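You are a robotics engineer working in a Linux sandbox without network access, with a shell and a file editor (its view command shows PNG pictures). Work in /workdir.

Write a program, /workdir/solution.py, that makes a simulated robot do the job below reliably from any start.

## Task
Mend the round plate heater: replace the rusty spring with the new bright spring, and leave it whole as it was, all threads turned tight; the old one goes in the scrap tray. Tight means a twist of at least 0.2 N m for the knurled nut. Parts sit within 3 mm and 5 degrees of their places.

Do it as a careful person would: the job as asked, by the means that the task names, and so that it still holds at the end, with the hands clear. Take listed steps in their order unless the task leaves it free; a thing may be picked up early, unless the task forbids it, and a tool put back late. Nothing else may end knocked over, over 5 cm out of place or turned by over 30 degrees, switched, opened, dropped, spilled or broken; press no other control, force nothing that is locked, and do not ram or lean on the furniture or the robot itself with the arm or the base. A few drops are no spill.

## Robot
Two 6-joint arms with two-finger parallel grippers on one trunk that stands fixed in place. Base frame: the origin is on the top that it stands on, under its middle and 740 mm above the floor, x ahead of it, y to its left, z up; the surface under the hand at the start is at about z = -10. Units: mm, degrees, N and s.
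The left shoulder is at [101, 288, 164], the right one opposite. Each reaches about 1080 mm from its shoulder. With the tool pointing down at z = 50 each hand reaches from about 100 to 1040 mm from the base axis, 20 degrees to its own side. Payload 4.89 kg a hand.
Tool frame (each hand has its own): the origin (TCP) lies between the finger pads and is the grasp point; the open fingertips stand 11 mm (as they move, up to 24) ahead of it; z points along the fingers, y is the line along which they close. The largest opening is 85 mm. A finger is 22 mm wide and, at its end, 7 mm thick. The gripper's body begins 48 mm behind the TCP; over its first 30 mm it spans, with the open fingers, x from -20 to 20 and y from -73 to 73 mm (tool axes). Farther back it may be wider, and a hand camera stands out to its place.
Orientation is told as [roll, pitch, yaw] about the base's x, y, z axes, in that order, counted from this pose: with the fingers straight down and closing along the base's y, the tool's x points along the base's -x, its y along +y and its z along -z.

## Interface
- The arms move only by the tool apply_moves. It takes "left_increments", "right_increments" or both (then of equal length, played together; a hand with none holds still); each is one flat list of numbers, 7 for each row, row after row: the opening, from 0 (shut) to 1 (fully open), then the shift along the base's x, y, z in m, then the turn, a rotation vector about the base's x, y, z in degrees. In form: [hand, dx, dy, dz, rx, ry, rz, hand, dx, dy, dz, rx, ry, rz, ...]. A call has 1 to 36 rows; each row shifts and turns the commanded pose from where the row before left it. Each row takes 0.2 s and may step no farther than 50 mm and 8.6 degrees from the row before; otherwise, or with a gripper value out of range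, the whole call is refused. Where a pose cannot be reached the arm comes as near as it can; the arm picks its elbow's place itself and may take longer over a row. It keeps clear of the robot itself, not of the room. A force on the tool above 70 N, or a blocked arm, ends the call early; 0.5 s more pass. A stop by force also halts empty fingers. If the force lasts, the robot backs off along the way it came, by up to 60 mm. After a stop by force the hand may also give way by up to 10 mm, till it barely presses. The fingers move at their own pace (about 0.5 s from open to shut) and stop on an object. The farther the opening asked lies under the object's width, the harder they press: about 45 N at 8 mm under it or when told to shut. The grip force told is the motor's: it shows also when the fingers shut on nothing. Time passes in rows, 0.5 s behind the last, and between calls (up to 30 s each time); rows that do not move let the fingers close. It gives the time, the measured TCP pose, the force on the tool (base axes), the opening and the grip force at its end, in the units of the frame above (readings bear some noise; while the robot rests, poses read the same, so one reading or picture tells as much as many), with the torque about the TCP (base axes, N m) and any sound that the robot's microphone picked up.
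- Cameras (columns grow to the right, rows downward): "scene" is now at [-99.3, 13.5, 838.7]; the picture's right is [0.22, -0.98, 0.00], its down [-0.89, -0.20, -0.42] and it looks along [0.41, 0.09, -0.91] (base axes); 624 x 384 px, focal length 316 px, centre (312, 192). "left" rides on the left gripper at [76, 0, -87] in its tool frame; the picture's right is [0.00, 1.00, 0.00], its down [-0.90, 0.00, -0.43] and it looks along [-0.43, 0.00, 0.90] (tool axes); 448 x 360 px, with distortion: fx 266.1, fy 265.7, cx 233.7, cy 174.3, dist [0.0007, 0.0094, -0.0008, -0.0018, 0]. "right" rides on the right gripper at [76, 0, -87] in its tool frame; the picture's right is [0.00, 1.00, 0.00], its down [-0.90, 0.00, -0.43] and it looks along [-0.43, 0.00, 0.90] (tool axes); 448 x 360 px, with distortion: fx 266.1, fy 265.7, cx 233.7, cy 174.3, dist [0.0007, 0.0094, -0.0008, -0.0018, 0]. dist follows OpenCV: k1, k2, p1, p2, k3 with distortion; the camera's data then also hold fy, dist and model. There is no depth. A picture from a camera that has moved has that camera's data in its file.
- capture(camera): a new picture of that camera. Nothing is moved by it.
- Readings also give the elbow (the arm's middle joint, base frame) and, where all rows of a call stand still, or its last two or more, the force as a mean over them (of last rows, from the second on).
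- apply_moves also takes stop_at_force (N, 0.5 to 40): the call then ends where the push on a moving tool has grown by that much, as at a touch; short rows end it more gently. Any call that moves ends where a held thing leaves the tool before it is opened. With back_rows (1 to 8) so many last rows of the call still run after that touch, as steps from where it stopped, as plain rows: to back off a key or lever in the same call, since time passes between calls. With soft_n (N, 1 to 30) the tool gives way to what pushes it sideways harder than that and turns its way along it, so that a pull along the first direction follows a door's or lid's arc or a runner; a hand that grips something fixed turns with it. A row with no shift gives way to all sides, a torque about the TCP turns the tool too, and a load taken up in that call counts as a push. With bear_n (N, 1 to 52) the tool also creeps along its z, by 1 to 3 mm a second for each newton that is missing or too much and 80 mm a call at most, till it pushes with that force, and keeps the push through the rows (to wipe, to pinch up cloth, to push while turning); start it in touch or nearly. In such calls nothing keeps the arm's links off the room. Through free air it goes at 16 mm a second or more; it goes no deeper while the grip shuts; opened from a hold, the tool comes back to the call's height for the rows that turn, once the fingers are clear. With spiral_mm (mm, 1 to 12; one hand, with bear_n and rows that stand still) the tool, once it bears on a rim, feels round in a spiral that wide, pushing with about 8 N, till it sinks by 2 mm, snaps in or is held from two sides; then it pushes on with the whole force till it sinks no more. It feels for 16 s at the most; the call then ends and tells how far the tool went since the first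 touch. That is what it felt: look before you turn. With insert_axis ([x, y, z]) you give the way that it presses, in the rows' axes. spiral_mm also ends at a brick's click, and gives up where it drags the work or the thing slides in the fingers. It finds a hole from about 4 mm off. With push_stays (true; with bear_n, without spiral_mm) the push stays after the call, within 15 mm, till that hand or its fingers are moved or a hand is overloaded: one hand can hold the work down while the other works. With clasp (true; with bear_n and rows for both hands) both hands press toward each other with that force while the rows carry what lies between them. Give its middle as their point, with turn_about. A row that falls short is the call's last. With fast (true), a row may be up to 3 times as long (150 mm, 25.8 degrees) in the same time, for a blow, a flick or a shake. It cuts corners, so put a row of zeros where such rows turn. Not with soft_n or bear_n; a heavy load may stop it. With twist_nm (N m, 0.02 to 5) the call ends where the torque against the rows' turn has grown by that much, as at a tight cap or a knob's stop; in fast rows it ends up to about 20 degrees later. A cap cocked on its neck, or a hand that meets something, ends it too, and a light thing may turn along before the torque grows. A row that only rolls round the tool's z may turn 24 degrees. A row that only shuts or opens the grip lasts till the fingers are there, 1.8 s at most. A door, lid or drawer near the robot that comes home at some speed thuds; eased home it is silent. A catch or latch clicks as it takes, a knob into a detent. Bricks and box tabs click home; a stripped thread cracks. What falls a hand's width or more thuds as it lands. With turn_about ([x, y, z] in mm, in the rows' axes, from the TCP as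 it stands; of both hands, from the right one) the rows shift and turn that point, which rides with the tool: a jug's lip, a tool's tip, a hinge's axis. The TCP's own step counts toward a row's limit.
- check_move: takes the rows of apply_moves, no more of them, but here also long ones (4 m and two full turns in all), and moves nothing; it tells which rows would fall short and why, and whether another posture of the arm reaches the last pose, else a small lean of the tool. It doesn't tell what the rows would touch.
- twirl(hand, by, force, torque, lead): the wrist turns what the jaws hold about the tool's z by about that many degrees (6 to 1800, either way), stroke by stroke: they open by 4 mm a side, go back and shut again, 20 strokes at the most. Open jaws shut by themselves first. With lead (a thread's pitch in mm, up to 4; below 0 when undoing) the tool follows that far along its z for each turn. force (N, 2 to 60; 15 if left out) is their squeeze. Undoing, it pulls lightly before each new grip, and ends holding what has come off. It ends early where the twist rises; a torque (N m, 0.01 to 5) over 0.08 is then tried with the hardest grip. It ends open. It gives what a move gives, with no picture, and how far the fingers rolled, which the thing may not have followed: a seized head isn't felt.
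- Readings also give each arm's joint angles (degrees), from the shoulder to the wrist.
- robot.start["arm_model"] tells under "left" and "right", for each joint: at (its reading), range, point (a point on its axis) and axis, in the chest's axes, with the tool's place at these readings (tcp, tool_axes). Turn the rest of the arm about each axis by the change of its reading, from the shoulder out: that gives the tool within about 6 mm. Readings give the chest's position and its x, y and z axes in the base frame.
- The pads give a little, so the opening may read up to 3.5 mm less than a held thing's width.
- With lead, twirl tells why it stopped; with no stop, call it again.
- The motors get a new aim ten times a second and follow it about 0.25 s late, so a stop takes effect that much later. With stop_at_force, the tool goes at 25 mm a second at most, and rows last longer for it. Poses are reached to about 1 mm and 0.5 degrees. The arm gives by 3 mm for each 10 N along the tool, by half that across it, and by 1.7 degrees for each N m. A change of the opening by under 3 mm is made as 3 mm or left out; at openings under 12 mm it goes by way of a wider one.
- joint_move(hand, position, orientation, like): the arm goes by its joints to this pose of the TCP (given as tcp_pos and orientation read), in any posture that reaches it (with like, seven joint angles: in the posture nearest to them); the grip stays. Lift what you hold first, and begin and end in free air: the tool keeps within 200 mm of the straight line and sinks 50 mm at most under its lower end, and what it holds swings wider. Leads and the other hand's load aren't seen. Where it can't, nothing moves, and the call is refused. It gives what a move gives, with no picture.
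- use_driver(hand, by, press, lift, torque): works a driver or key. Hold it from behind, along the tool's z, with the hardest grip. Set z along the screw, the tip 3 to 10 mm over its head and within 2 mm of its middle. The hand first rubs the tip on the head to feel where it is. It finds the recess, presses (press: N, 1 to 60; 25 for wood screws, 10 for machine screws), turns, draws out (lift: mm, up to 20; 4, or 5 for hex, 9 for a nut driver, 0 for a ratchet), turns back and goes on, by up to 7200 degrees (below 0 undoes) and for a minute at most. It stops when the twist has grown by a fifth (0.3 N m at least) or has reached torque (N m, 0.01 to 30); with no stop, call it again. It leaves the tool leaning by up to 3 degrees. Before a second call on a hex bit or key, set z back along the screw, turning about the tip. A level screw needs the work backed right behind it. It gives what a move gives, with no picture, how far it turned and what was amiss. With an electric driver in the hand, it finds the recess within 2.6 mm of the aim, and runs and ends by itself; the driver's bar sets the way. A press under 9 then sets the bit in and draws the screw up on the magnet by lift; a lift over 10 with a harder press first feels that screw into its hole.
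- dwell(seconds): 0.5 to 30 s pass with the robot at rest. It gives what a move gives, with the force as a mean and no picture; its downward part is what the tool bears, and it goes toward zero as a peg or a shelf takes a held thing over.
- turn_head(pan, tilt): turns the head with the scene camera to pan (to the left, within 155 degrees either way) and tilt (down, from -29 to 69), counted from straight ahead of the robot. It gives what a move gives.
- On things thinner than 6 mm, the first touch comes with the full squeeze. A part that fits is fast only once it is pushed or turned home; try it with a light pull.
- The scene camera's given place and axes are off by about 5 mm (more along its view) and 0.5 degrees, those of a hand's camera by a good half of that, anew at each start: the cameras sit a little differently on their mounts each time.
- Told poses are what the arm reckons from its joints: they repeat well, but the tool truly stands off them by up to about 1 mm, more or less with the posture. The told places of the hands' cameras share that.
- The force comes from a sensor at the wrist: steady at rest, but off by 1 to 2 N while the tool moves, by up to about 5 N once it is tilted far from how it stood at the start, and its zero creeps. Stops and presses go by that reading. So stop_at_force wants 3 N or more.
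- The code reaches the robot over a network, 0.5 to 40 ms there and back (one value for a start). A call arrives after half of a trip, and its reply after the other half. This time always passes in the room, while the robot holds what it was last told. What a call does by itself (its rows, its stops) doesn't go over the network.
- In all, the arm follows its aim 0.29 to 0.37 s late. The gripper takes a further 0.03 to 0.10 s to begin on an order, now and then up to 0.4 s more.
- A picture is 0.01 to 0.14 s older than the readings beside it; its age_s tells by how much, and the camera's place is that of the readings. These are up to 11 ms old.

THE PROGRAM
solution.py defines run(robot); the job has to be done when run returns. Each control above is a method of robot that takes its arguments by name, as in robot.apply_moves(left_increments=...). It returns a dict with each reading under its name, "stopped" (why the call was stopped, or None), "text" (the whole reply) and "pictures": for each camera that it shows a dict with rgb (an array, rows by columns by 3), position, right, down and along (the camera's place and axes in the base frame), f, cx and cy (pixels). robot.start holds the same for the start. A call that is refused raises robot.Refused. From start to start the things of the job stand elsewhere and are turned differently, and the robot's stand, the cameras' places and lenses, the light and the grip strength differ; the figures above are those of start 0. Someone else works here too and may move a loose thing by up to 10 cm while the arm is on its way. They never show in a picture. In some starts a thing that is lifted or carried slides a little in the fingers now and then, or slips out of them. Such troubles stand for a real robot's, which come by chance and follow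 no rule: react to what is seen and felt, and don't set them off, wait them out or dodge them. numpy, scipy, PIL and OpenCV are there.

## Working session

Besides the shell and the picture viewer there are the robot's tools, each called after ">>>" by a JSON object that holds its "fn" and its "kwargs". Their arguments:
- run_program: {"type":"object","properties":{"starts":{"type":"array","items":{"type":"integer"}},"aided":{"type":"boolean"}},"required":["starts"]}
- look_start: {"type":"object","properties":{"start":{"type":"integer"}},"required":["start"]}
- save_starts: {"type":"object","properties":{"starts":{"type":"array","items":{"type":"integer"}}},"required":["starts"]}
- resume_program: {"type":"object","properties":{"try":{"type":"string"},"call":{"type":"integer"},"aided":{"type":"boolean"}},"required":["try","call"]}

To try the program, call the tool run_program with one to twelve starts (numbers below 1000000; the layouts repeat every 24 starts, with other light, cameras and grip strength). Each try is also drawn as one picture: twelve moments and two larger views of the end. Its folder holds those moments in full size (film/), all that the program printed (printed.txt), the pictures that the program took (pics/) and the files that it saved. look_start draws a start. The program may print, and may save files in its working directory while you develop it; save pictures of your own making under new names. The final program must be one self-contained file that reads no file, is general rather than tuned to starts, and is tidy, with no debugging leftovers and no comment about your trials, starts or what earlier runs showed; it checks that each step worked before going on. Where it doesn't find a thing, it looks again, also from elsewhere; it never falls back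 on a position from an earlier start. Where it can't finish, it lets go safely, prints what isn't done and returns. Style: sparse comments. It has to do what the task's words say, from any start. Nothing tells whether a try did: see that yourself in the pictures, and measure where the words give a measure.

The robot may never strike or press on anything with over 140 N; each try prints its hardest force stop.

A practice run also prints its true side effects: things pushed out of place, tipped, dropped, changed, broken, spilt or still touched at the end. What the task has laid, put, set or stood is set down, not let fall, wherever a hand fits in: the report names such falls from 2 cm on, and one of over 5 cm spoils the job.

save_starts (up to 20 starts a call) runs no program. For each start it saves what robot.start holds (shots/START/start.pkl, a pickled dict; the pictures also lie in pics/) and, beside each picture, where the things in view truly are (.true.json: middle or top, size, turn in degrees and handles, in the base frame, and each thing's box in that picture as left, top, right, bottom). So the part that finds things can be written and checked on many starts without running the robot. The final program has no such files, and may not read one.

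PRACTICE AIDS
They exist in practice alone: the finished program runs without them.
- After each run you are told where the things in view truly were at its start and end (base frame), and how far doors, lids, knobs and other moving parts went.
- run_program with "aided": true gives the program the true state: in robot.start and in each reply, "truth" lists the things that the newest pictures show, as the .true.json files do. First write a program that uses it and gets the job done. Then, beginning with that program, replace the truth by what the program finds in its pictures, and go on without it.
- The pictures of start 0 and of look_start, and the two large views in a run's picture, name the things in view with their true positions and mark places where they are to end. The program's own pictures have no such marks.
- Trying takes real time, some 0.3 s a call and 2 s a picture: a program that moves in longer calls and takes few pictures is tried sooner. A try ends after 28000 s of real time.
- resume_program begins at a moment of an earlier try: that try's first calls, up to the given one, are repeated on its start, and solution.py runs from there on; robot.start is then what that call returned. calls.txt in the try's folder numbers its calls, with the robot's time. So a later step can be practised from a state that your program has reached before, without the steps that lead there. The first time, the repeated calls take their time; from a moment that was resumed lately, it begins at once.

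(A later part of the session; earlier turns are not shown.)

View /workdir/pics/m.png

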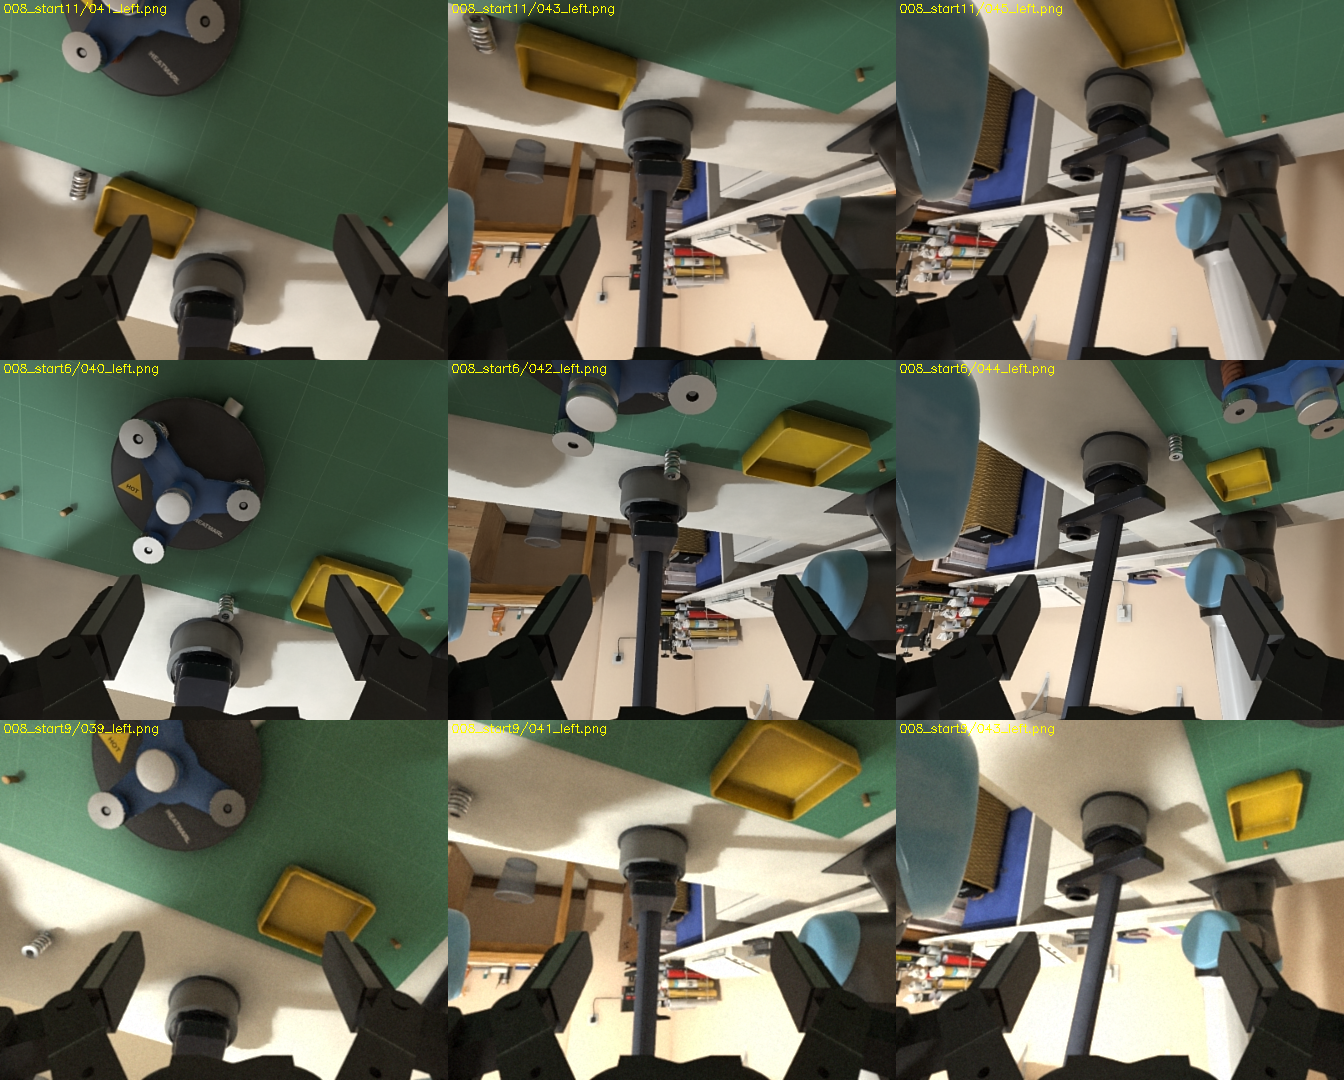

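```bash
cd /workdir; cat > dev/aided1.py <<'E'
import numpy as np, cv2, pickle, time
from scipy.spatial.transform import Rotation as Rot
np.set_printoptions(suppress=True,precision=2,linewidth=200)
R0=np.diag([-1.,1.,-1.])
def rot_of(o): return Rot.from_euler('xyz',o,degrees=True).as_matrix()@R0
def Rz(a): return Rot.from_euler('z',a,degrees=True).as_matrix()
LOG=open('log.txt','w')
def P(*a): print(*a,file=LOG,flush=True)
class Arm:
    def __init__(s,robot,side):
        s.r=robot;s.side=side;s.last=robot.start;s.n=0
        s.p=s.rd('tcp_pos');s.yaw=0.;s.g=85
    def rd(s,k): return np.array(s.last[s.side+'_'+k],float)
    def log(s,t=''):
        ex=[l for l in s.last['text'].split('\n') if not l.startswith(('left_','right_','chest','head','time','left joints'))]
        P(t,'t',s.last['time_s'],'cmd',s.p,'p',s.rd('tcp_pos'),s.rd('orientation'),'F',s.rd('wrist_force'),s.rd('ft_torque'),'w',s.rd('gripper_width'),s.rd('gripper_force'),str(ex)[:150] if ex else '')
    def rows(s,rs,**kw):
        rs=np.array(rs,float);s.g=rs[-1,0]
        p0,y0=s.p.copy(),s.yaw
        for i in range(0,len(rs),36):
            s.last=s.r.apply_moves(**{s.side+'_increments':(rs[i:i+36]/[85,1e3,1e3,1e3,1,1,1]).ravel().tolist()},**kw)
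            if s.last['stopped']: break
        s.p=s.p+rs[:,1:4].sum(0);s.yaw+=rs[:,6].sum()
        if s.last['stopped']:
            s.p[2]=s.rd('tcp_pos')[2];j=s.rd('joint angles');s.yaw=j[6]-j[0]
        if np.linalg.norm(s.rd('wrist_force'))<2.5:
            e=s.rd('tcp_pos')-s.p
            s.p=s.p+np.where(abs(e)>0.9,e,0)
    def go(s,*ps,yaw=None,g=None,step=45,hold=0,**kw):
        rs=[];p=s.p;g=s.g if g is None else g
        ps=ps or [s.p]
        L=[np.linalg.norm((np.array(b)-np.array(a))[:2]) for a,b in zip([s.p]+list(ps),ps)]
        for i,q in enumerate(ps):
            d=np.array(q,float)-p;dy=(yaw-s.yaw) if yaw is not None and i==np.argmax(L) else 0
            n=int(max(1,np.ceil(np.linalg.norm(d)/step),np.ceil(abs(dy)/(8.5 if np.linalg.norm(d)>0 else 24))))
            rs+=[[g,*(d/n),0,0,dy/n]]*n;p=np.array(q,float)
        s.rows(rs+[[g,0,0,0,0,0,0]]*hold,**kw)
    def snap(s,name):
        r=s.r.capture(camera=s.side);s.n+=1
        pickle.dump(r,open('%02d_%s.pkl'%(s.n,name),'wb'))
        P('  ',name,[(t['name'][:9],t['centre'],t['yaw'],t['tilt']) for t in r['truth'] if 'centre' in t and np.linalg.norm(np.array(t['centre'][:2])-s.p[:2])<22])
        return r
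def things(r,name): return [t for t in r['truth'] if t['name']==name]
def at(p,z): return np.array([p[0],p[1],z],float)
def run(robot):
    t0=time.time()
    T=robot.start
    a=Arm(robot,'left')
    nuts=np.array([t['centre'] for t in things(T,'knurled nut')])
    c=nuts.mean(0);zb=c[2]-74
    ang=np.angle(np.mean(((nuts-c)@[1,1j,0])*np.exp(-2j*np.pi*np.arange(3)/3)))
    nuts=np.array([c+52*np.array([np.cos(ang+k*2*np.pi/3),np.sin(ang+k*2*np.pi/3),0]) for k in range(3)])
    a.go(at(a.p,330),[270,20,300],yaw=-60);a.snap('survey')
    a.go([280,60,220],yaw=-165);a.snap('survey')
    for yaw,z,off in((-165,150,60),(-80,125,45),(0,160,76),(90,125,45)):
        a.go(at(c+Rz(yaw)@[off,0,0],zb+z),yaw=yaw);r=a.snap('cal')
    park=[c+[d,150,0] for d in (-50,10,70)]
    parkb=c+[50,-170,0]
    for k,n in enumerate(nuts):
        a.go(at(n,zb+125),g=42)
        j1=a.rd('joint angles')[0]
        a.go(yaw=-168-j1);a.snap('hover_nut')
        a.go(at(n,zb+93));a.log('down')
        for i in range(7):
            rs=[[20,0,0,0,0,0,0]]+[[20,0,0,24/360,0,0,24]]*14
            if i==0: a.rows(rs[:1]);a.log('grip');a.snap('nut_on');rs=rs[1:]
            if i<6: rs+=[[34,0,0,0,0,0,0]]+[[34,0,0,0,0,0,-24]]*14
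            a.rows(rs);a.log('undo')
        a.go(a.p+[0,0,12],stop_at_force=6);a.log('lift')
        a.go(at(n,zb+130));a.go(yaw=0);a.snap('nut_held')
        a.go(at(park[k],zb+130),at(park[k],zb+35));a.snap('nut_held')
        a.go(at(park[k],zb+22),step=2,stop_at_force=3);a.log('set')
        a.go(g=40);a.go(at(a.p,zb+70));a.snap('nut_parked');a.go(at(a.p,zb+130))
    hy=np.degrees(ang)%120-60
    a.go(at(c+[50,0,0],zb+135),g=85);r=a.snap('nonuts')
    a.go(at(c,zb+135),yaw=hy,g=45);a.snap('hover_knob')
    a.go(at(c,zb+102));a.go(g=12);a.log('knob');a.snap('knob_on')
    a.go(a.p+[0,0,25],stop_at_force=8);a.log('lift');a.go(at(c,zb+150));a.snap('knob_held')
    a.go(at(parkb,zb+150),at(parkb,zb+52));a.snap('knob_held')
    a.go(at(parkb,zb+35),step=2,stop_at_force=4);a.log('set')
    a.go(g=45);a.go(at(a.p,zb+90));a.snap('knob_parked')
    a.go(at(a.p,zb+130),at(c+[50,0,0],zb+130),yaw=0,g=85);r=a.snap('nobracket')
    old=np.array(things(r,'rusty spring')[0]['centre']);k0=np.argmin(np.linalg.norm(nuts-old,axis=1));n=nuts[k0]
    P('rusty',k0)
    a.go(at(n,zb+115),g=36);a.snap('hover_old')
    a.go(at(n,zb+66));a.go(g=12);a.log('old');a.snap('old_on')
    a.go(a.p+[0,0,55],stop_at_force=8);a.log('lift');a.go(at(n,zb+140));r=a.snap('old_held')
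    tray=np.array([t for t in things(T,'scrap tray') if 'top' in t][0]['top'])
    a.go(at(tray,zb+140),yaw=-150);r=a.snap('over_tray')
    tt=[t for t in things(r,'scrap tray') if 'top' in t];P(tt,tray)
    if tt: tray=np.array(tt[0]['top'])
    a.go(at(tray,zb+60));a.log();a.go(at(tray,zb+25),step=2,stop_at_force=3);a.log('tray');a.go(g=30);a.go(at(a.p,zb+100));r=a.snap('in_tray')
    sp=things(T,'bright spring')[0];s=np.array(sp['centre'])
    yaw=-150 if s[1]<120 else -100
    a.go(at(a.p,zb+130),at(s-Rz(yaw)@[-30,0,0]*0,zb+130),yaw=yaw,g=85);r=a.snap('new_high')
    a.go(at(s,zb+80),g=40);r=a.snap('new_hover')
    ss=[t for t in things(r,'bright spring') if t['centre'][2]<zb+30];P(ss,s)
    if ss and np.linalg.norm(ss[0]['centre']-s)>3:
        s=np.array(ss[0]['centre']);a.go(at(s,zb+80));a.snap('new_hover')
    a.go(at(s,s[2]+22));a.go(g=12);a.log('new');a.snap('new_on')
    a.go(at(s,zb+140),at(c+[50,0,0],zb+140),yaw=0);r=a.snap('new_held')
    def insert(n,z0,z1,name):
        for off in ((2.2,0),(0,1.5),(0,0)):
            a.go(at(n+[*off,0],z0));a.log(name+' above')
            a.go(at(a.p,z1 if off==(0,0) else z0-10),step=2.5,stop_at_force=4);a.log(name+' off %s depth %.1f'%(off,z0-a.p[2]))
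            if off!=(0,0): a.go(at(a.p,z0))
        if z0-a.p[2]<8:
            a.rows([[a.g,0,0,0,0,0,0]]*2,bear_n=6,spiral_mm=4);a.log('spiral');P(a.last['text'][:400]);a.p=a.rd('tcp_pos')
    a.go(at(n,zb+135));a.snap('new_over')
    insert(n,zb+123,zb+60,'spring')
    a.go(g=32);a.go(at(a.p,zb+130));a.snap('new_in')
    a.go(at(parkb,zb+130),at(parkb,zb+90),yaw=hy,g=45);a.snap('knob_parked')
    a.go(at(parkb,zb+42));a.go(g=12);a.log('knob')
    a.go(at(parkb,zb+150),at(c,zb+150),at(c,zb+135));a.snap('knob_over')
    insert(c,zb+127,zb+96,'bracket')
    a.go(g=45);a.go(at(a.p,zb+135));a.snap('knob_in')
    for k,n in enumerate(nuts):
        a.go(at(park[k],zb+130),at(park[k],zb+70),yaw=0,g=42);a.snap('nut_parked')
        a.go(at(park[k],zb+27));a.go(g=20);a.log('nut')
        a.go(at(park[k],zb+130),at(n,zb+130));a.snap('nut_over')
        insert(n,zb+112,zb+92,'nut');a.snap('nut_in')
        j1=a.rd('joint angles')[0]
        for i in range(9):
            a.go(g=34);a.go(yaw=168-j1)
            a.rows([[22,0,0,0,0,0,0]]+[[22,0,0,-24/360,0,0,-24]]*14,twist_nm=0.15);a.log('do')
            if a.last['stopped']: break
        a.snap('nut_down')
        if k==0:
            a.go(g=0);a.log('hard')
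            for i in range(8):
                a.rows([[0,0,0,0,0,0,-2]]+[[0,0,0,0,0,0,0]]*2);a.log('step')
                if abs(a.rd('ft_torque')[2])>0.6: break
        if k==1:
            a.last=robot.twirl(hand='left',by=60,torque=0.35,lead=1.0);a.log('twirl');P(a.last['text'][:300]);a.p=a.rd('tcp_pos');j=a.rd('joint angles');a.yaw=j[6]-j[0]
        if k==2:
            a.go(g=0);a.rows([[0,0,0,0,0,0,-1.5]]*20,twist_nm=0.3);a.log('slow')
        a.snap('nut_tight')
        a.go(g=40);a.go(at(a.p,zb+130));a.go(yaw=0)
    a.go(at(c+[50,0,0],zb+150),g=85);r=a.snap('end')
    print('real',time.time()-t0)
E
cp dev/aided1.py solution.py
```

```text
(no output)
```

>>> {"fn": "run_program", "kwargs": {"starts": [0,2,3,5,7,8,10,16,21,23], "aided": true}}

```text
start 0: the program ran to its end; ended at 540 s after 295 calls; force stops 0; side effects: none; picture: runs/009_start0/film.png
truly, at the start (base frame, mm): round plate heater middle [357.0, 126.0, 39.0], turned -93.0 degrees; bright spring middle [195.0, 55.0, 15.0], turned -30.0 degrees; bright spring middle [376.0, 80.0, 43.0], turned -93.0 degrees; bright spring middle [381.0, 170.0, 43.0], turned -93.0 degrees; spring bracket middle [339.0, 127.0, 78.0], turned -93.0 degrees; knurled nut middle [300.0, 130.0, 73.0], turned -93.0 degrees; knurled nut middle [376.0, 80.0, 73.0], turned -93.0 degrees; knurled nut middle [381.0, 170.0, 73.0], turned -93.0 degrees; rusty spring middle [300.0, 130.0, 43.0], turned -93.0 degrees; scrap tray top [171.0, -29.0, 3.0], turned -176.0 degrees; leaflet middle [618.0, 20.0, 123.0], turned -94.0 degrees; green project board middle [325.0, 13.0, 2.0], turned -92.0 degrees
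truly, at the end (base frame, mm): round plate heater middle [357.0, 126.0, 39.0], turned -94.0 degrees; spring bracket middle [339.0, 127.0, 78.0], turned -94.0 degrees; knurled nut middle [300.0, 130.0, 73.0], turned -162.0 degrees; knurled nut middle [375.0, 80.0, 73.0], turned -158.0 degrees; knurled nut middle [381.0, 170.0, 73.0], turned -161.0 degrees; rusty spring middle [172.0, -29.0, 19.0], turned 117.0 degrees; scrap tray top [171.0, -29.0, 3.0], turned -176.0 degrees; green project board middle [325.0, 13.0, 2.0], turned -92.0 degrees; leaflet middle [618.0, 20.0, 123.0], turned -94.0 degrees; scrap tray middle [171.0, -29.0, 12.0], turned -176.0 degrees
real 1403.9677867889404

start 2: the program ran to its end; ended at 534 s after 293 calls; force stops 0; side effects: none; picture: runs/009_start2/film.png
truly, at the start (base frame, mm): round plate heater middle [387.0, 27.0, 39.0], turned -137.0 degrees; bright spring middle [166.0, 36.0, 7.0], turned -133.0 degrees; bright spring middle [434.0, 43.0, 44.0], turned -137.0 degrees; spring bracket middle [375.0, 41.0, 79.0], turned -137.0 degrees; knurled nut middle [348.0, 69.0, 74.0], turned -137.0 degrees; knurled nut middle [369.0, -19.0, 74.0], turned -137.0 degrees; knurled nut middle [434.0, 43.0, 74.0], turned -137.0 degrees; scrap tray top [248.0, -150.0, 4.0], turned -30.0 degrees; leaflet middle [602.0, -155.0, 123.0], turned -104.0 degrees; green project board middle [337.0, -29.0, 2.0], turned -104.0 degrees; scrap tray middle [248.0, -150.0, 12.0], turned -30.0 degrees
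truly, at the end (base frame, mm): round plate heater middle [388.0, 28.0, 39.0], turned -136.0 degrees; bright spring middle [435.0, 44.0, 44.0], turned -136.0 degrees; spring bracket middle [374.0, 42.0, 79.0], turned -136.0 degrees; knurled nut middle [348.0, 69.0, 74.0], turned 158.0 degrees; knurled nut middle [369.0, -18.0, 74.0], turned 159.0 degrees; knurled nut middle [435.0, 44.0, 74.0], turned 162.0 degrees; rusty spring middle [249.0, -150.0, 20.0], turned 69.0 degrees; scrap tray top [249.0, -150.0, 4.0], turned -30.0 degrees; green project board middle [337.0, -29.0, 2.0], turned -104.0 degrees; leaflet middle [602.0, -155.0, 123.0], turned -104.0 degrees; scrap tray middle [249.0, -150.0, 12.0], turned -30.0 degrees
real 1301.7195570468903

start 3: the program ran to its end; ended at 546 s after 293 calls; force stops 0; side effects: none; picture: runs/009_start3/film.png
truly, at the start (base frame, mm): round plate heater middle [381.0, 79.0, 43.0], turned -103.0 degrees; bright spring middle [259.0, 85.0, 20.0], turned 151.0 degrees; bright spring middle [391.0, 30.0, 47.0], turned -103.0 degrees; bright spring middle [411.0, 118.0, 47.0], turned -103.0 degrees; spring bracket middle [363.0, 83.0, 82.0], turned -103.0 degrees; knurled nut middle [325.0, 92.0, 77.0], turned -103.0 degrees; knurled nut middle [391.0, 30.0, 77.0], turned -103.0 degrees; knurled nut middle [411.0, 118.0, 77.0], turned -103.0 degrees; scrap tray top [279.0, -65.0, 8.0], turned 11.0 degrees; leaflet middle [649.0, -3.0, 127.0], turned -95.0 degrees; scrap tray middle [279.0, -65.0, 16.0], turned 11.0 degrees; green project board middle [355.0, 35.0, 6.0], turned -97.0 degrees
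truly, at the end (base frame, mm): round plate heater middle [380.0, 79.0, 43.0], turned -104.0 degrees; bright spring middle [390.0, 30.0, 48.0], turned -104.0 degrees; bright spring middle [411.0, 118.0, 48.0], turned -104.0 degrees; spring bracket middle [443.0, -155.0, 23.0], turned -101.0 degrees; knurled nut middle [325.0, 92.0, 77.0], turned -160.0 degrees; knurled nut middle [390.0, 30.0, 77.0], turned -160.0 degrees; knurled nut middle [411.0, 118.0, 77.0], turned 156.0 degrees; rusty spring middle [278.0, -65.0, 24.0], turned 105.0 degrees; scrap tray top [279.0, -65.0, 8.0], turned 11.0 degrees; green project board middle [356.0, 35.0, 6.0], turned -97.0 degrees; leaflet middle [649.0, -3.0, 127.0], turned -95.0 degrees; scrap tray middle [279.0, -65.0, 16.0], turned 11.0 degrees
real 1275.4489285945892

start 5: the program ran to its end; ended at 598 s after 311 calls; force stops 1, the hardest at 123 N; side effects: none; picture: runs/009_start5/film.png
truly, at the start (base frame, mm): round plate heater middle [265.0, 12.0, 40.0], turned -105.0 degrees; bright spring middle [176.0, 168.0, 16.0], turned -146.0 degrees; spring bracket middle [248.0, 17.0, 79.0], turned -105.0 degrees; knurled nut middle [210.0, 27.0, 74.0], turned -105.0 degrees; knurled nut middle [273.0, -37.0, 74.0], turned -105.0 degrees; knurled nut middle [297.0, 50.0, 74.0], turned -105.0 degrees; scrap tray top [190.0, -153.0, 4.0], turned -92.0 degrees; leaflet middle [574.0, 27.0, 124.0], turned -92.0 degrees; green project board middle [295.0, 34.0, 3.0], turned -92.0 degrees; scrap tray middle [190.0, -153.0, 13.0], turned -92.0 degrees
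truly, at the end (base frame, mm): round plate heater middle [292.0, 1.0, 40.0], turned -134.0 degrees; bright spring middle [251.0, 40.0, 44.0], turned -74.0 degrees; bright spring middle [275.0, -46.0, 44.0], turned -138.0 degrees; spring bracket middle [279.0, 13.0, 79.0], turned -134.0 degrees; knurled nut middle [210.0, 164.0, 8.0], turned -131.0 degrees; knurled nut middle [304.0, -81.0, 8.0], turned -96.0 degrees; knurled nut middle [315.0, 18.0, 36.0], turned 83.0 degrees; rusty spring middle [189.0, -153.0, 20.0], turned 102.0 degrees; scrap tray top [190.0, -153.0, 4.0], turned -92.0 degrees; green project board middle [295.0, 34.0, 3.0], turned -92.0 degrees; scrap tray middle [190.0, -153.0, 13.0], turned -92.0 degrees; leaflet middle [574.0, 27.0, 124.0], turned -92.0 degrees
real 1464.9456417560577

start 7: the program ran to its end; ended at 559 s after 295 calls; force stops 0; side effects: none; picture: runs/009_start7/film.png
truly, at the start (base frame, mm): round plate heater middle [378.0, 75.0, 49.0], turned -88.0 degrees; bright spring middle [258.0, 128.0, 25.0], turned 72.0 degrees; bright spring middle [401.0, 31.0, 53.0], turned -88.0 degrees; bright spring middle [398.0, 121.0, 53.0], turned -88.0 degrees; spring bracket middle [360.0, 74.0, 88.0], turned -88.0 degrees; knurled nut middle [321.0, 73.0, 83.0], turned -88.0 degrees; knurled nut middle [401.0, 31.0, 83.0], turned -88.0 degrees; knurled nut middle [398.0, 121.0, 83.0], turned -88.0 degrees; scrap tray top [251.0, -128.0, 13.0], turned -93.0 degrees; leaflet middle [646.0, 37.0, 132.0], turned -92.0 degrees; scrap tray middle [251.0, -128.0, 21.0], turned -93.0 degrees; green project board middle [360.0, 57.0, 11.0], turned -93.0 degrees
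truly, at the end (base frame, mm): round plate heater middle [378.0, 76.0, 49.0], turned -88.0 degrees; bright spring middle [401.0, 31.0, 53.0], turned -88.0 degrees; spring bracket middle [361.0, 75.0, 88.0], turned -88.0 degrees; knurled nut middle [321.0, 73.0, 83.0], turned -163.0 degrees; knurled nut middle [401.0, 31.0, 83.0], turned -153.0 degrees; knurled nut middle [397.0, 121.0, 83.0], turned -155.0 degrees; rusty spring middle [252.0, -128.0, 29.0], turned 122.0 degrees; scrap tray top [252.0, -128.0, 13.0], turned -93.0 degrees; green project board middle [361.0, 57.0, 11.0], turned -93.0 degrees; leaflet middle [646.0, 37.0, 132.0], turned -92.0 degrees; scrap tray middle [252.0, -128.0, 21.0], turned -93.0 degrees
real 1330.5207843780518

start 8: the program ran to its end; ended at 550 s after 295 calls; force stops 0; side effects: none; picture: runs/009_start8/film.png
truly, at the start (base frame, mm): round plate heater middle [293.0, 84.0, 47.0], turned -101.0 degrees; bright spring middle [244.0, -13.0, 23.0], turned -5.0 degrees; spring bracket middle [275.0, 87.0, 86.0], turned -101.0 degrees; knurled nut middle [237.0, 95.0, 81.0], turned -101.0 degrees; knurled nut middle [305.0, 35.0, 81.0], turned -101.0 degrees; knurled nut middle [322.0, 124.0, 81.0], turned -101.0 degrees; scrap tray top [179.0, -131.0, 11.0], turned -104.0 degrees; leaflet middle [633.0, -18.0, 131.0], turned -99.0 degrees; green project board middle [321.0, 31.0, 10.0], turned -104.0 degrees
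truly, at the end (base frame, mm): round plate heater middle [293.0, 84.0, 47.0], turned -101.0 degrees; spring bracket middle [275.0, 88.0, 86.0], turned -101.0 degrees; knurled nut middle [237.0, 95.0, 81.0], turned -161.0 degrees; knurled nut middle [305.0, 36.0, 81.0], turned -114.0 degrees; knurled nut middle [322.0, 124.0, 81.0], turned -131.0 degrees; rusty spring middle [178.0, -131.0, 27.0], turned 108.0 degrees; scrap tray top [179.0, -131.0, 11.0], turned -104.0 degrees; green project board middle [321.0, 30.0, 10.0], turned -104.0 degrees; leaflet middle [633.0, -18.0, 131.0], turned -99.0 degrees; scrap tray middle [179.0, -131.0, 20.0], turned -104.0 degrees
real 1374.3335461616516

start 10: the program ran to its end; ended at 589 s after 311 calls; force stops 1, the hardest at 70 N; side effects: none; picture: runs/009_start10/film.png
truly, at the start (base frame, mm): round plate heater middle [289.0, 42.0, 48.0], turned -72.0 degrees; bright spring middle [170.0, 154.0, 25.0], turned 35.0 degrees; spring bracket middle [272.0, 36.0, 88.0], turned -72.0 degrees; knurled nut middle [235.0, 24.0, 83.0], turned -72.0 degrees; knurled nut middle [323.0, 5.0, 83.0], turned -72.0 degrees; knurled nut middle [295.0, 91.0, 83.0], turned -72.0 degrees; scrap tray top [162.0, -122.0, 13.0], turned -101.0 degrees; leaflet middle [586.0, 10.0, 132.0], turned -99.0 degrees; green project board middle [296.0, 46.0, 11.0], turned -101.0 degrees
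truly, at the end (base frame, mm): round plate heater middle [277.0, 12.0, 48.0], turned -103.0 degrees; bright spring middle [288.0, -36.0, 53.0], turned -103.0 degrees; spring bracket middle [258.0, 16.0, 88.0], turned -103.0 degrees; knurled nut middle [234.0, 189.0, 17.0], turned -112.0 degrees; knurled nut middle [353.0, -33.0, 17.0], turned -177.0 degrees; knurled nut middle [311.0, 117.0, 21.0], turned 162.0 degrees; rusty spring middle [161.0, -122.0, 29.0], turned 138.0 degrees; scrap tray top [162.0, -122.0, 13.0], turned -101.0 degrees; green project board middle [296.0, 46.0, 11.0], turned -101.0 degrees; leaflet middle [586.0, 10.0, 132.0], turned -99.0 degrees; scrap tray middle [162.0, -122.0, 21.0], turned -101.0 degrees
real 1464.9783790111542

start 16: the program ran to its end; ended at 529 s after 292 calls; force stops 0; side effects: none; picture: runs/009_start16/film.png
truly, at the start (base frame, mm): round plate heater middle [325.0, 79.0, 39.0], turned -102.0 degrees; bright spring middle [180.0, 109.0, 15.0], turned -135.0 degrees; spring bracket middle [308.0, 83.0, 78.0], turned -102.0 degrees; knurled nut middle [270.0, 91.0, 73.0], turned -102.0 degrees; knurled nut middle [337.0, 31.0, 73.0], turned -102.0 degrees; knurled nut middle [355.0, 119.0, 73.0], turned -102.0 degrees; scrap tray top [164.0, -46.0, 3.0], turned -47.0 degrees; leaflet middle [620.0, -3.0, 123.0], turned -98.0 degrees; green project board middle [312.0, 37.0, 2.0], turned -102.0 degrees
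truly, at the end (base frame, mm): round plate heater middle [325.0, 80.0, 39.0], turned -102.0 degrees; bright spring middle [224.0, 104.0, 15.0], turned -117.0 degrees; spring bracket middle [307.0, 83.0, 78.0], turned -102.0 degrees; knurled nut middle [270.0, 91.0, 73.0], turned -159.0 degrees; knurled nut middle [337.0, 31.0, 73.0], turned 137.0 degrees; knurled nut middle [355.0, 119.0, 73.0], turned -172.0 degrees; rusty spring middle [165.0, -46.0, 19.0], turned 107.0 degrees; scrap tray top [164.0, -46.0, 3.0], turned -47.0 degrees; green project board middle [312.0, 37.0, 2.0], turned -102.0 degrees; leaflet middle [620.0, -3.0, 123.0], turned -98.0 degrees; scrap tray middle [164.0, -46.0, 12.0], turned -47.0 degrees
real 1260.3099858760834

start 21: the program ran to its end; ended at 498 s after 279 calls; force stops 0; side effects: none; picture: runs/009_start21/film.png
truly, at the start (base frame, mm): round plate heater middle [418.0, 118.0, 45.0], turned -123.0 degrees; bright spring middle [258.0, 193.0, 21.0], turned 171.0 degrees; bright spring middle [461.0, 144.0, 49.0], turned -123.0 degrees; spring bracket middle [403.0, 128.0, 84.0], turned -123.0 degrees; knurled nut middle [371.0, 150.0, 79.0], turned -123.0 degrees; knurled nut middle [411.0, 69.0, 79.0], turned -123.0 degrees; knurled nut middle [461.0, 144.0, 79.0], turned -123.0 degrees; rusty spring middle [371.0, 149.0, 49.0], turned -123.0 degrees; scrap tray top [181.0, 61.0, 9.0], turned 115.0 degrees; leaflet middle [635.0, -14.0, 129.0], turned -98.0 degrees; green project board middle [361.0, 68.0, 8.0], turned -99.0 degrees
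truly, at the end (base frame, mm): round plate heater middle [418.0, 118.0, 45.0], turned -124.0 degrees; bright spring middle [461.0, 144.0, 49.0], turned -124.0 degrees; spring bracket middle [404.0, 128.0, 84.0], turned -124.0 degrees; knurled nut middle [371.0, 150.0, 84.0], turned -28.0 degrees; knurled nut middle [410.0, 69.0, 79.0], turned 159.0 degrees; knurled nut middle [461.0, 144.0, 79.0], turned 159.0 degrees; rusty spring middle [176.0, 62.0, 24.0], turned 85.0 degrees; scrap tray top [180.0, 61.0, 9.0], turned 115.0 degrees; green project board middle [361.0, 67.0, 8.0], turned -99.0 degrees; leaflet middle [635.0, -14.0, 129.0], turned -98.0 degrees; scrap tray middle [179.0, 61.0, 17.0], turned 115.0 degrees
real 1233.2767226696014

start 23: the program ran to its end; ended at 540 s after 294 calls; force stops 0; side effects: none; picture: runs/009_start23/film.png
truly, at the start (base frame, mm): round plate heater middle [364.0, 42.0, 42.0], turned -103.0 degrees; bright spring middle [202.0, 67.0, 18.0], turned 4.0 degrees; bright spring middle [374.0, -6.0, 46.0], turned -103.0 degrees; spring bracket middle [346.0, 46.0, 81.0], turned -103.0 degrees; knurled nut middle [308.0, 55.0, 76.0], turned -103.0 degrees; knurled nut middle [374.0, -6.0, 76.0], turned -103.0 degrees; knurled nut middle [395.0, 81.0, 76.0], turned -103.0 degrees; scrap tray top [165.0, -85.0, 6.0], turned 122.0 degrees; leaflet middle [626.0, -8.0, 125.0], turned -96.0 degrees; green project board middle [325.0, -2.0, 4.0], turned -97.0 degrees
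truly, at the end (base frame, mm): round plate heater middle [363.0, 42.0, 42.0], turned -104.0 degrees; bright spring middle [373.0, -7.0, 46.0], turned -104.0 degrees; spring bracket middle [346.0, 47.0, 81.0], turned -104.0 degrees; knurled nut middle [308.0, 56.0, 76.0], turned -163.0 degrees; knurled nut middle [373.0, -6.0, 76.0], turned -155.0 degrees; knurled nut middle [395.0, 81.0, 76.0], turned -157.0 degrees; rusty spring middle [164.0, -86.0, 22.0], turned 106.0 degrees; scrap tray top [165.0, -85.0, 6.0], turned 122.0 degrees; green project board middle [325.0, -3.0, 4.0], turned -97.0 degrees; leaflet middle [626.0, -8.0, 125.0], turned -96.0 degrees; scrap tray middle [165.0, -85.0, 14.0], turned 122.0 degrees
real 1333.1660239696503
```

```bash
cd /workdir; cat > dev/lg.sh <<'E'
sed -e "s/\['stopped: \?//" -e 's/(left hand): the force on the tool changed by as much as was asked.*/FORCE/' -e 's/  */ /g' -e 's/\[ /[/g' -e 's/\.0\b//g' "$@"
E
sh dev/lg.sh runs/009_start0/log.txt | grep -v '^ ' | sed -n '1,11p;34,90p' | cut -c1-230
```

```text
down t 20.7 cmd [300.43 129.76 92. ] p [299.8 130.4 91.7] [0. -0.2 162.6] F [0.4 0.1 -0.1] [-0.04 0.06 0. ] w 42.4 0 
grip t 21.7 cmd [300.43 129.76 92. ] p [300.1 130. 92. ] [0.1 -0.2 162.5] F [0.4 -0.3 0.3] [0.05 0.05 0.02] w 25.2 21.5 
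undo t 28.4 cmd [300.43 129.76 92.93] p [300.5 129.6 93. ] [0. -0.2 162.1] F [0.2 -0.2 -0.2] [0.01 0.02 -0.02] w 34.3 0.1 
undo t 35.8 cmd [300.43 129.76 93.87] p [300.9 129.6 94.4] [-0.2 -0.1 162.3] F [0.1 0.1 0. ] [-0.04 0.03 0.01] w 34.3 0 
undo t 42.9 cmd [300.43 129.76 95.9 ] p [300.5 130. 95.9] [-0.2 0. 162.1] F [0.4 0.2 0.1] [-0.06 0.08 0. ] w 34.3 0 
undo t 49.9 cmd [300.43 129.76 96.83] p [300.9 130. 97.4] [0. -0.1 162.3] F [0.7 0. 0. ] [-0.04 0.11 0.01] w 34.3 0.1 
undo t 57 cmd [300.43 129.76 98.8 ] p [301. 129.5 98.8] [-0.1 -0.1 162.4] F [0.3 0. 0. ] [-0.01 0.06 0.02] w 34.3 0 
undo t 64 cmd [300.43 129.76 99.73] p [300.5 129.8 99.8] [-0.1 -0.1 162.3] F [0.3 0.3 0.1] [-0.06 0.04 0. ] w 34.3 0.1 
undo t 67.9 cmd [300.43 129.76 100.67] p [299.6 130.5 100.9] [0.1 -0.4 138.4] F [-4.7 2.2 -0.1] [0.09 0.15 0. ] w 23.9 20.3 
lift t 69 cmd [300.43 129.76 112.67] p [300.6 129.8 113.4] [0. -0.1 138.4] F [0.3 0.1 -0.7] [-0.04 0.07 -0.02] w 23.9 20.7 
set t 75.3 cmd [302.33 276.67 29.1 ] p [303. 277.2 29.1] [-0.1 -0.1 -0.2] F [-0.4 -0.3 -0.2] [0.03 0.01 0.04] w 23.9 20.7 ["stopped in row 5 FORCE
knob t 206.8 cmd [352.33 126.67 101.2 ] p [352.5 126.7 101.2] [0. 0.1 -3.3] F [0.6 -0.3 -0.1] [-0.01 0.11 0.03] w 24.7 44.7 
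lift t 208.5 cmd [352.33 126.67 126.2 ] p [352.2 126.9 126.3] [0. 0.1 -3.3] F [0.3 -0.6 -1.5] [0.07 0.03 0. ] w 24.7 44.8 
set t 213.4 cmd [402.33 -43.33 41.3 ] p [402.4 -43.1 41.3] [0. 0.1 -3.3] F [0. 0.8 0.6] [0.03 0.06 0.01] w 24.7 45.1 ["stopped in row 7 FORCE
rusty 0
old t 221.8 cmd [300.43 129.76 65. ] p [300.6 129.6 65.4] [-0.2 0.1 0.1] F [0.2 0. -0.2] [0.03 0.05 0.02] w 18.7 26.3 
lift t 224.7 cmd [300.43 129.76 120. ] p [300.4 130. 120.3] [-0.2 0.1 0.1] F [0. 0.1 -1.2] [-0.02 0. -0.03] w 18.7 26.9 
[{'name': 'scrap tray', 'top': [171, -29, 3], 'size': [104, 79], 'yaw': -176}] [171. -29. 3.]
tray t 233.7 cmd [171. -29. 41.6] p [171.2 -28.8 41.6] [-0.1 0. -149.8] F [0.6 -0.2 0.4] [-0.03 0.09 0.01] w 18.7 26.6 ["stopped in row 11 FORCE
[{'name': 'bright spring', 'centre': [196, 55, 15], 'size': [19, 18, 32], 'yaw': -30, 'tilt': 0, 'foot_top_z': [-1, 31]}] [195. 55. 15.]
new t 240.8 cmd [195. 55. 37.] p [195.3 55.5 36.6] [-0.1 0. -149.8] F [0.2 -0.1 0.2] [0.03 0.03 0.01] w 18.7 27 
spring above t 247.9 cmd [302.63 129.76 122. ] p [302.5 129. 121.6] [0.2 -0.1 -0.1] F [0.5 -0.3 -0.5] [0.01 0.07 0.01] w 18.7 26.1 
spring off (2.2, 0) depth 10 t 249.3 cmd [302.63 129.76 112. ] p [302.2 129. 111.5] [0.2 -0.1 -0.1] F [0.1 -0.1 0.1] [-0.02 0.01 0.01] w 18.7 26.8 
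spring above t 251 cmd [300.43 131.26 122. ] p [299.9 130.8 121.8] [0.2 -0.1 -0.1] F [0.8 -0.6 -0.7] [0.07 0.1 -0.01] w 18.7 26.9 
spring off (0, 1.5) depth 10 t 252.5 cmd [300.43 131.26 112. ] p [299.7 130.7 111.7] [0.2 -0.1 -0.1] F [0.1 0. -0.4] [-0.02 0. 0.04] w 18.7 27.4 
spring above t 254.2 cmd [300.43 129.76 122. ] p [300.1 129.8 122.2] [0.2 -0.1 -0.1] F [0. -0.3 -0.7] [0. -0.01 -0.01] w 18.7 26.5 
spring off (0, 0) depth 57.4 t 259.9 cmd [300.43 129.76 64.6 ] p [300.5 129. 64.6] [0.1 -0.1 -0.1] F [0.7 -0.1 0.4] [-0.02 0.08 0.02] w 18.7 27 ["stopped in row 26 FORCE
knob t 266.1 cmd [402.33 -43.33 41. ] p [401.8 -43.5 41.2] [0. 0.1 -3.3] F [0.7 0.3 0.2] [-0.06 0.07 -0.01] w 24.7 44.9 
bracket above t 269.2 cmd [354.53 126.67 126. ] p [354.4 126.4 125.9] [0. 0.2 -3.3] F [0.1 -0.1 -1.3] [-0.01 -0.02 0.03] w 24.7 44.4 
bracket off (2.2, 0) depth 5.5 t 270.6 cmd [354.53 126.67 120.5 ] p [354.5 126.4 120.5] [0. 0.2 -3.3] F [0.2 0. -0.8] [0. 0.04 0.02] w 24.7 44.7 ["stopped in row 4 FORCE
bracket above t 272.3 cmd [352.33 128.17 126. ] p [351.8 127.9 126. ] [0. 0.1 -3.3] F [0.2 -0.3 -1.2] [0.03 0.03 0.01] w 24.7 44.8 
bracket off (0, 1.5) depth 10 t 273.8 cmd [352.33 128.17 116. ] p [351.7 128. 115.9] [0. 0.2 -3.3] F [0.1 0.1 -1.4] [-0.03 0.02 0.01] w 24.7 45 
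bracket above t 275.4 cmd [352.33 126.67 126. ] p [351.9 126.9 125.8] [0. 0.2 -3.3] F [0.2 0. -1.9] [0. 0.02 0. ] w 24.7 45 
bracket off (0, 0) depth 25 t 278.5 cmd [352.33 126.67 101. ] p [352.3 126.1 101. ] [0. 0.1 -3.3] F [-0.2 -0.3 1. ] [0.08 -0.02 0.03] w 24.7 45 ["stopped in row 13 FORCE
nut t 284.2 cmd [302.33 276.67 26. ] p [301.8 276.1 26.9] [0. 0.2 -0.2] F [0.4 -0.2 0.2] [0. 0.03 0.02] w 23.9 17.7 
nut above t 287.1 cmd [302.63 129.76 111. ] p [301.9 129.4 111. ] [0. 0.2 -0.2] F [0.2 -0.6 -0.1] [0.08 0.04 0.04] w 23.9 18.1 
nut off (2.2, 0) depth 4.9 t 288.6 cmd [302.63 129.76 106.1 ] p [302.4 129.3 106.1] [0. 0.2 -0.2] F [0.4 -0.5 0.5] [0.04 0.01 0.01] w 23.9 17.8 ["stopped in row 4 FORCE
nut above t 290.2 cmd [300.43 131.26 111. ] p [300.4 131.6 110.9] [0. 0.2 -0.2] F [0.3 0.3 -1.1] [-0.04 0.03 -0.01] w 23.9 17.4 
nut off (0, 1.5) depth 5.2 t 291.7 cmd [300.43 131.26 105.8 ] p [300.8 131.1 105.8] [0. 0.2 -0.2] F [0.2 -1.2 0. ] [0.07 0.02 0.01] w 23.9 17.3 ["stopped in row 4 FORCE
nut above t 293.4 cmd [300.43 129.76 111. ] p [300.8 129.6 111.5] [0. 0.2 -0.2] F [0.2 -0.3 -0.8] [0.02 0.07 -0.01] w 23.9 17.7 
nut off (0, 0) depth 12.6 t 295.3 cmd [300.43 129.76 98.4 ] p [300.3 129.3 98.4] [0.1 0.2 -0.2] F [0.3 0. 0.7] [0.04 0.08 0.04] w 23.9 17.7 ["stopped in row 7 FORCE
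do t 302.2 cmd [300.43 129.76 97.47] p [300.3 129.5 98.1] [0. 0.2 162.5] F [-0.2 0.2 3.2] [0.03 0.09 0.05] w 23.9 16.2 
do t 310.6 cmd [300.43 129.76 96.53] p [300.3 129.3 95.9] [-0.1 0. 162.5] F [0.1 0.1 0.2] [-0.01 0. 0.04] w 26 16.5 
do t 319.2 cmd [300.43 129.76 94.47] p [300.2 129.4 94.4] [-0.2 -0.1 162.6] F [0.4 0. -0.1] [0.03 0.08 0.02] w 23.9 16.2 
do t 327.6 cmd [300.43 129.76 93.53] p [299.9 129.5 93. ] [-0.1 0. 162.6] F [0.3 0.4 -0.1] [0.02 0.08 0.05] w 26 17.6 
do t 336.1 cmd [300.43 129.76 91.57] p [299.8 129.6 91.7] [-0.1 -0.1 162.4] F [0.2 -0.1 -0.1] [0.06 0.01 0.04] w 23.9 16.5 
do t 344.6 cmd [300.43 129.76 90.63] p [299.6 129.7 90.6] [0. -0.1 162.5] F [0.6 -0.3 -0.1] [0.08 0.09 0.05] w 26 17.7 
do t 351.7 cmd [300.43 129.76 90.1 ] p [300.4 129.8 90.1] [0. 0. 7.8] F [0.7 0.4 0.1] [-0.03 -0.02 -0.26] w 24.4 16.8 ['stopped in row 9 (left hand): the torque grew by the amount asked; the commanded pose is now the measured one'
hard t 352.6 cmd [300.43 129.76 90.1 ] p [300.3 129.8 90.1] [0. -0.1 8.2] F [1.6 -0.8 0.2] [0.16 0.13 -0.21] w 24.4 42.3 
step t 353.8 cmd [300.43 129.76 90.1 ] p [300.3 129.8 90.1] [0. -0.1 6.4] F [-0.3 0.5 1.4] [0. 0.08 0.02] w 24.4 41.4 
step t 355.1 cmd [300.43 129.76 90.1 ] p [300.4 129.8 90.1] [0. -0.1 4.5] F [0.1 0. -0.3] [-0.1 -0.02 0.11] w 23.9 40.6 
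step t 356.3 cmd [300.43 129.76 90.1 ] p [300.4 129.8 90.1] [0. -0.1 3. ] F [0.6 -0.7 0. ] [-0.07 0.12 0.3 ] w 23.9 40.8 
step t 357.5 cmd [300.43 129.76 90.1 ] p [300.5 129.8 90.1] [0. -0.1 0.9] F [-0.2 -0.6 0.7] [0.24 -0.08 0.32] w 23.9 40.9 
step t 358.8 cmd [300.43 129.76 90.1 ] p [300.5 129.8 90.1] [0.1 -0.2 -1.2] F [0. -2. -0.2] [0.2 -0.07 0.28] w 23.9 40.7 
step t 360 cmd [300.43 129.76 90.1 ] p [300.5 129.8 90.1] [0.1 -0.2 -3. ] F [0.3 -1.3 0. ] [0.11 -0.02 0.29] w 23.9 40.6 
step t 361.3 cmd [300.43 129.76 90.1 ] p [300.5 129.9 90.1] [0.1 -0.3 -4.9] F [0.8 -1.8 0.2] [0.13 -0.03 0.25] w 24.4 41.5 
step t 362.5 cmd [300.43 129.76 90.1 ] p [300.5 129.9 90.1] [0. -0.1 -6.8] F [-1.1 -0.1 1. ] [0.07 -0.05 0.58] w 24.4 41.5 
nut t 369.1 cmd [362.33 276.67 26. ] p [361.8 276.2 26.5] [0. -0.1 0.6] F [0.1 -0.6 -0.1] [0.03 0.03 0.03] w 23.9 17.6 
nut above t 372.2 cmd [377.81 80.17 111. ] p [377.9 80.1 111. ] [0. -0.1 0.6] F [0.1 -0.4 0.1] [0.03 0.01 0.01] w 23.9 17.3 
nut off (2.2, 0) depth 5.3 t 373.6 cmd [377.81 80.17 105.7 ] p [378.1 79.9 105.7] [0.1 -0.1 0.6] F [0.1 -0.2 0.6] [-0.01 0.02 0.05] w 23.9 17.8 ["stopped in row 4 FORCE
nut above t 375.3 cmd [375.61 81.67 111. ] p [375.9 81.3 111.3] [0. -0.1 0.6] F [0.4 -0.8 -0.3] [0.1 0.06 0. ] w 23.9 17.5 
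nut off (0, 1.5) depth 5.3 t 376.7 cmd [375.61 81.67 105.7 ] p [375.6 81.6 105.7] [0. -0.1 0.6] F [0.9 -0.7 0.4] [0.06 0.11 0. ] w 23.9 17.8 ["stopped in row 4 FORCE
nut above t 378.4 cmd [375.61 80.17 111. ] p [375.8 80.6 110.5] [0.1 -0.1 0.6] F [0.3 -0.3 -0.7] [0.04 0.04 0.01] w 23.9 18 
nut off (0, 0) depth 5.3 t 379.8 cmd [375.61 80.17 105.7 ] p [375.8 79.7 105.7] [0.1 -0.1 0.6] F [0.5 -0.5 0.3] [0.05 0.05 0.03] w 23.9 17.5 ["stopped in row 5 FORCE
spiral t 383.8 cmd [375.61 80.17 97.9 ] p [374.8 80.4 97.9] [-0.1 0.1 0.5] F [0.4 -0.3 1. ] [0.01 0.05 0.02] w 23.9 18.1 ['the left tool went since the first touch: [-1.2, 0.5, -7.6]', 'stopped in row 2 (left hand): it sank and be
time_s: 383.8
left_tcp_pos: [374.8, 80.4, 97.9]
left_orientation: [-0.1, 0.1, 0.5]
```

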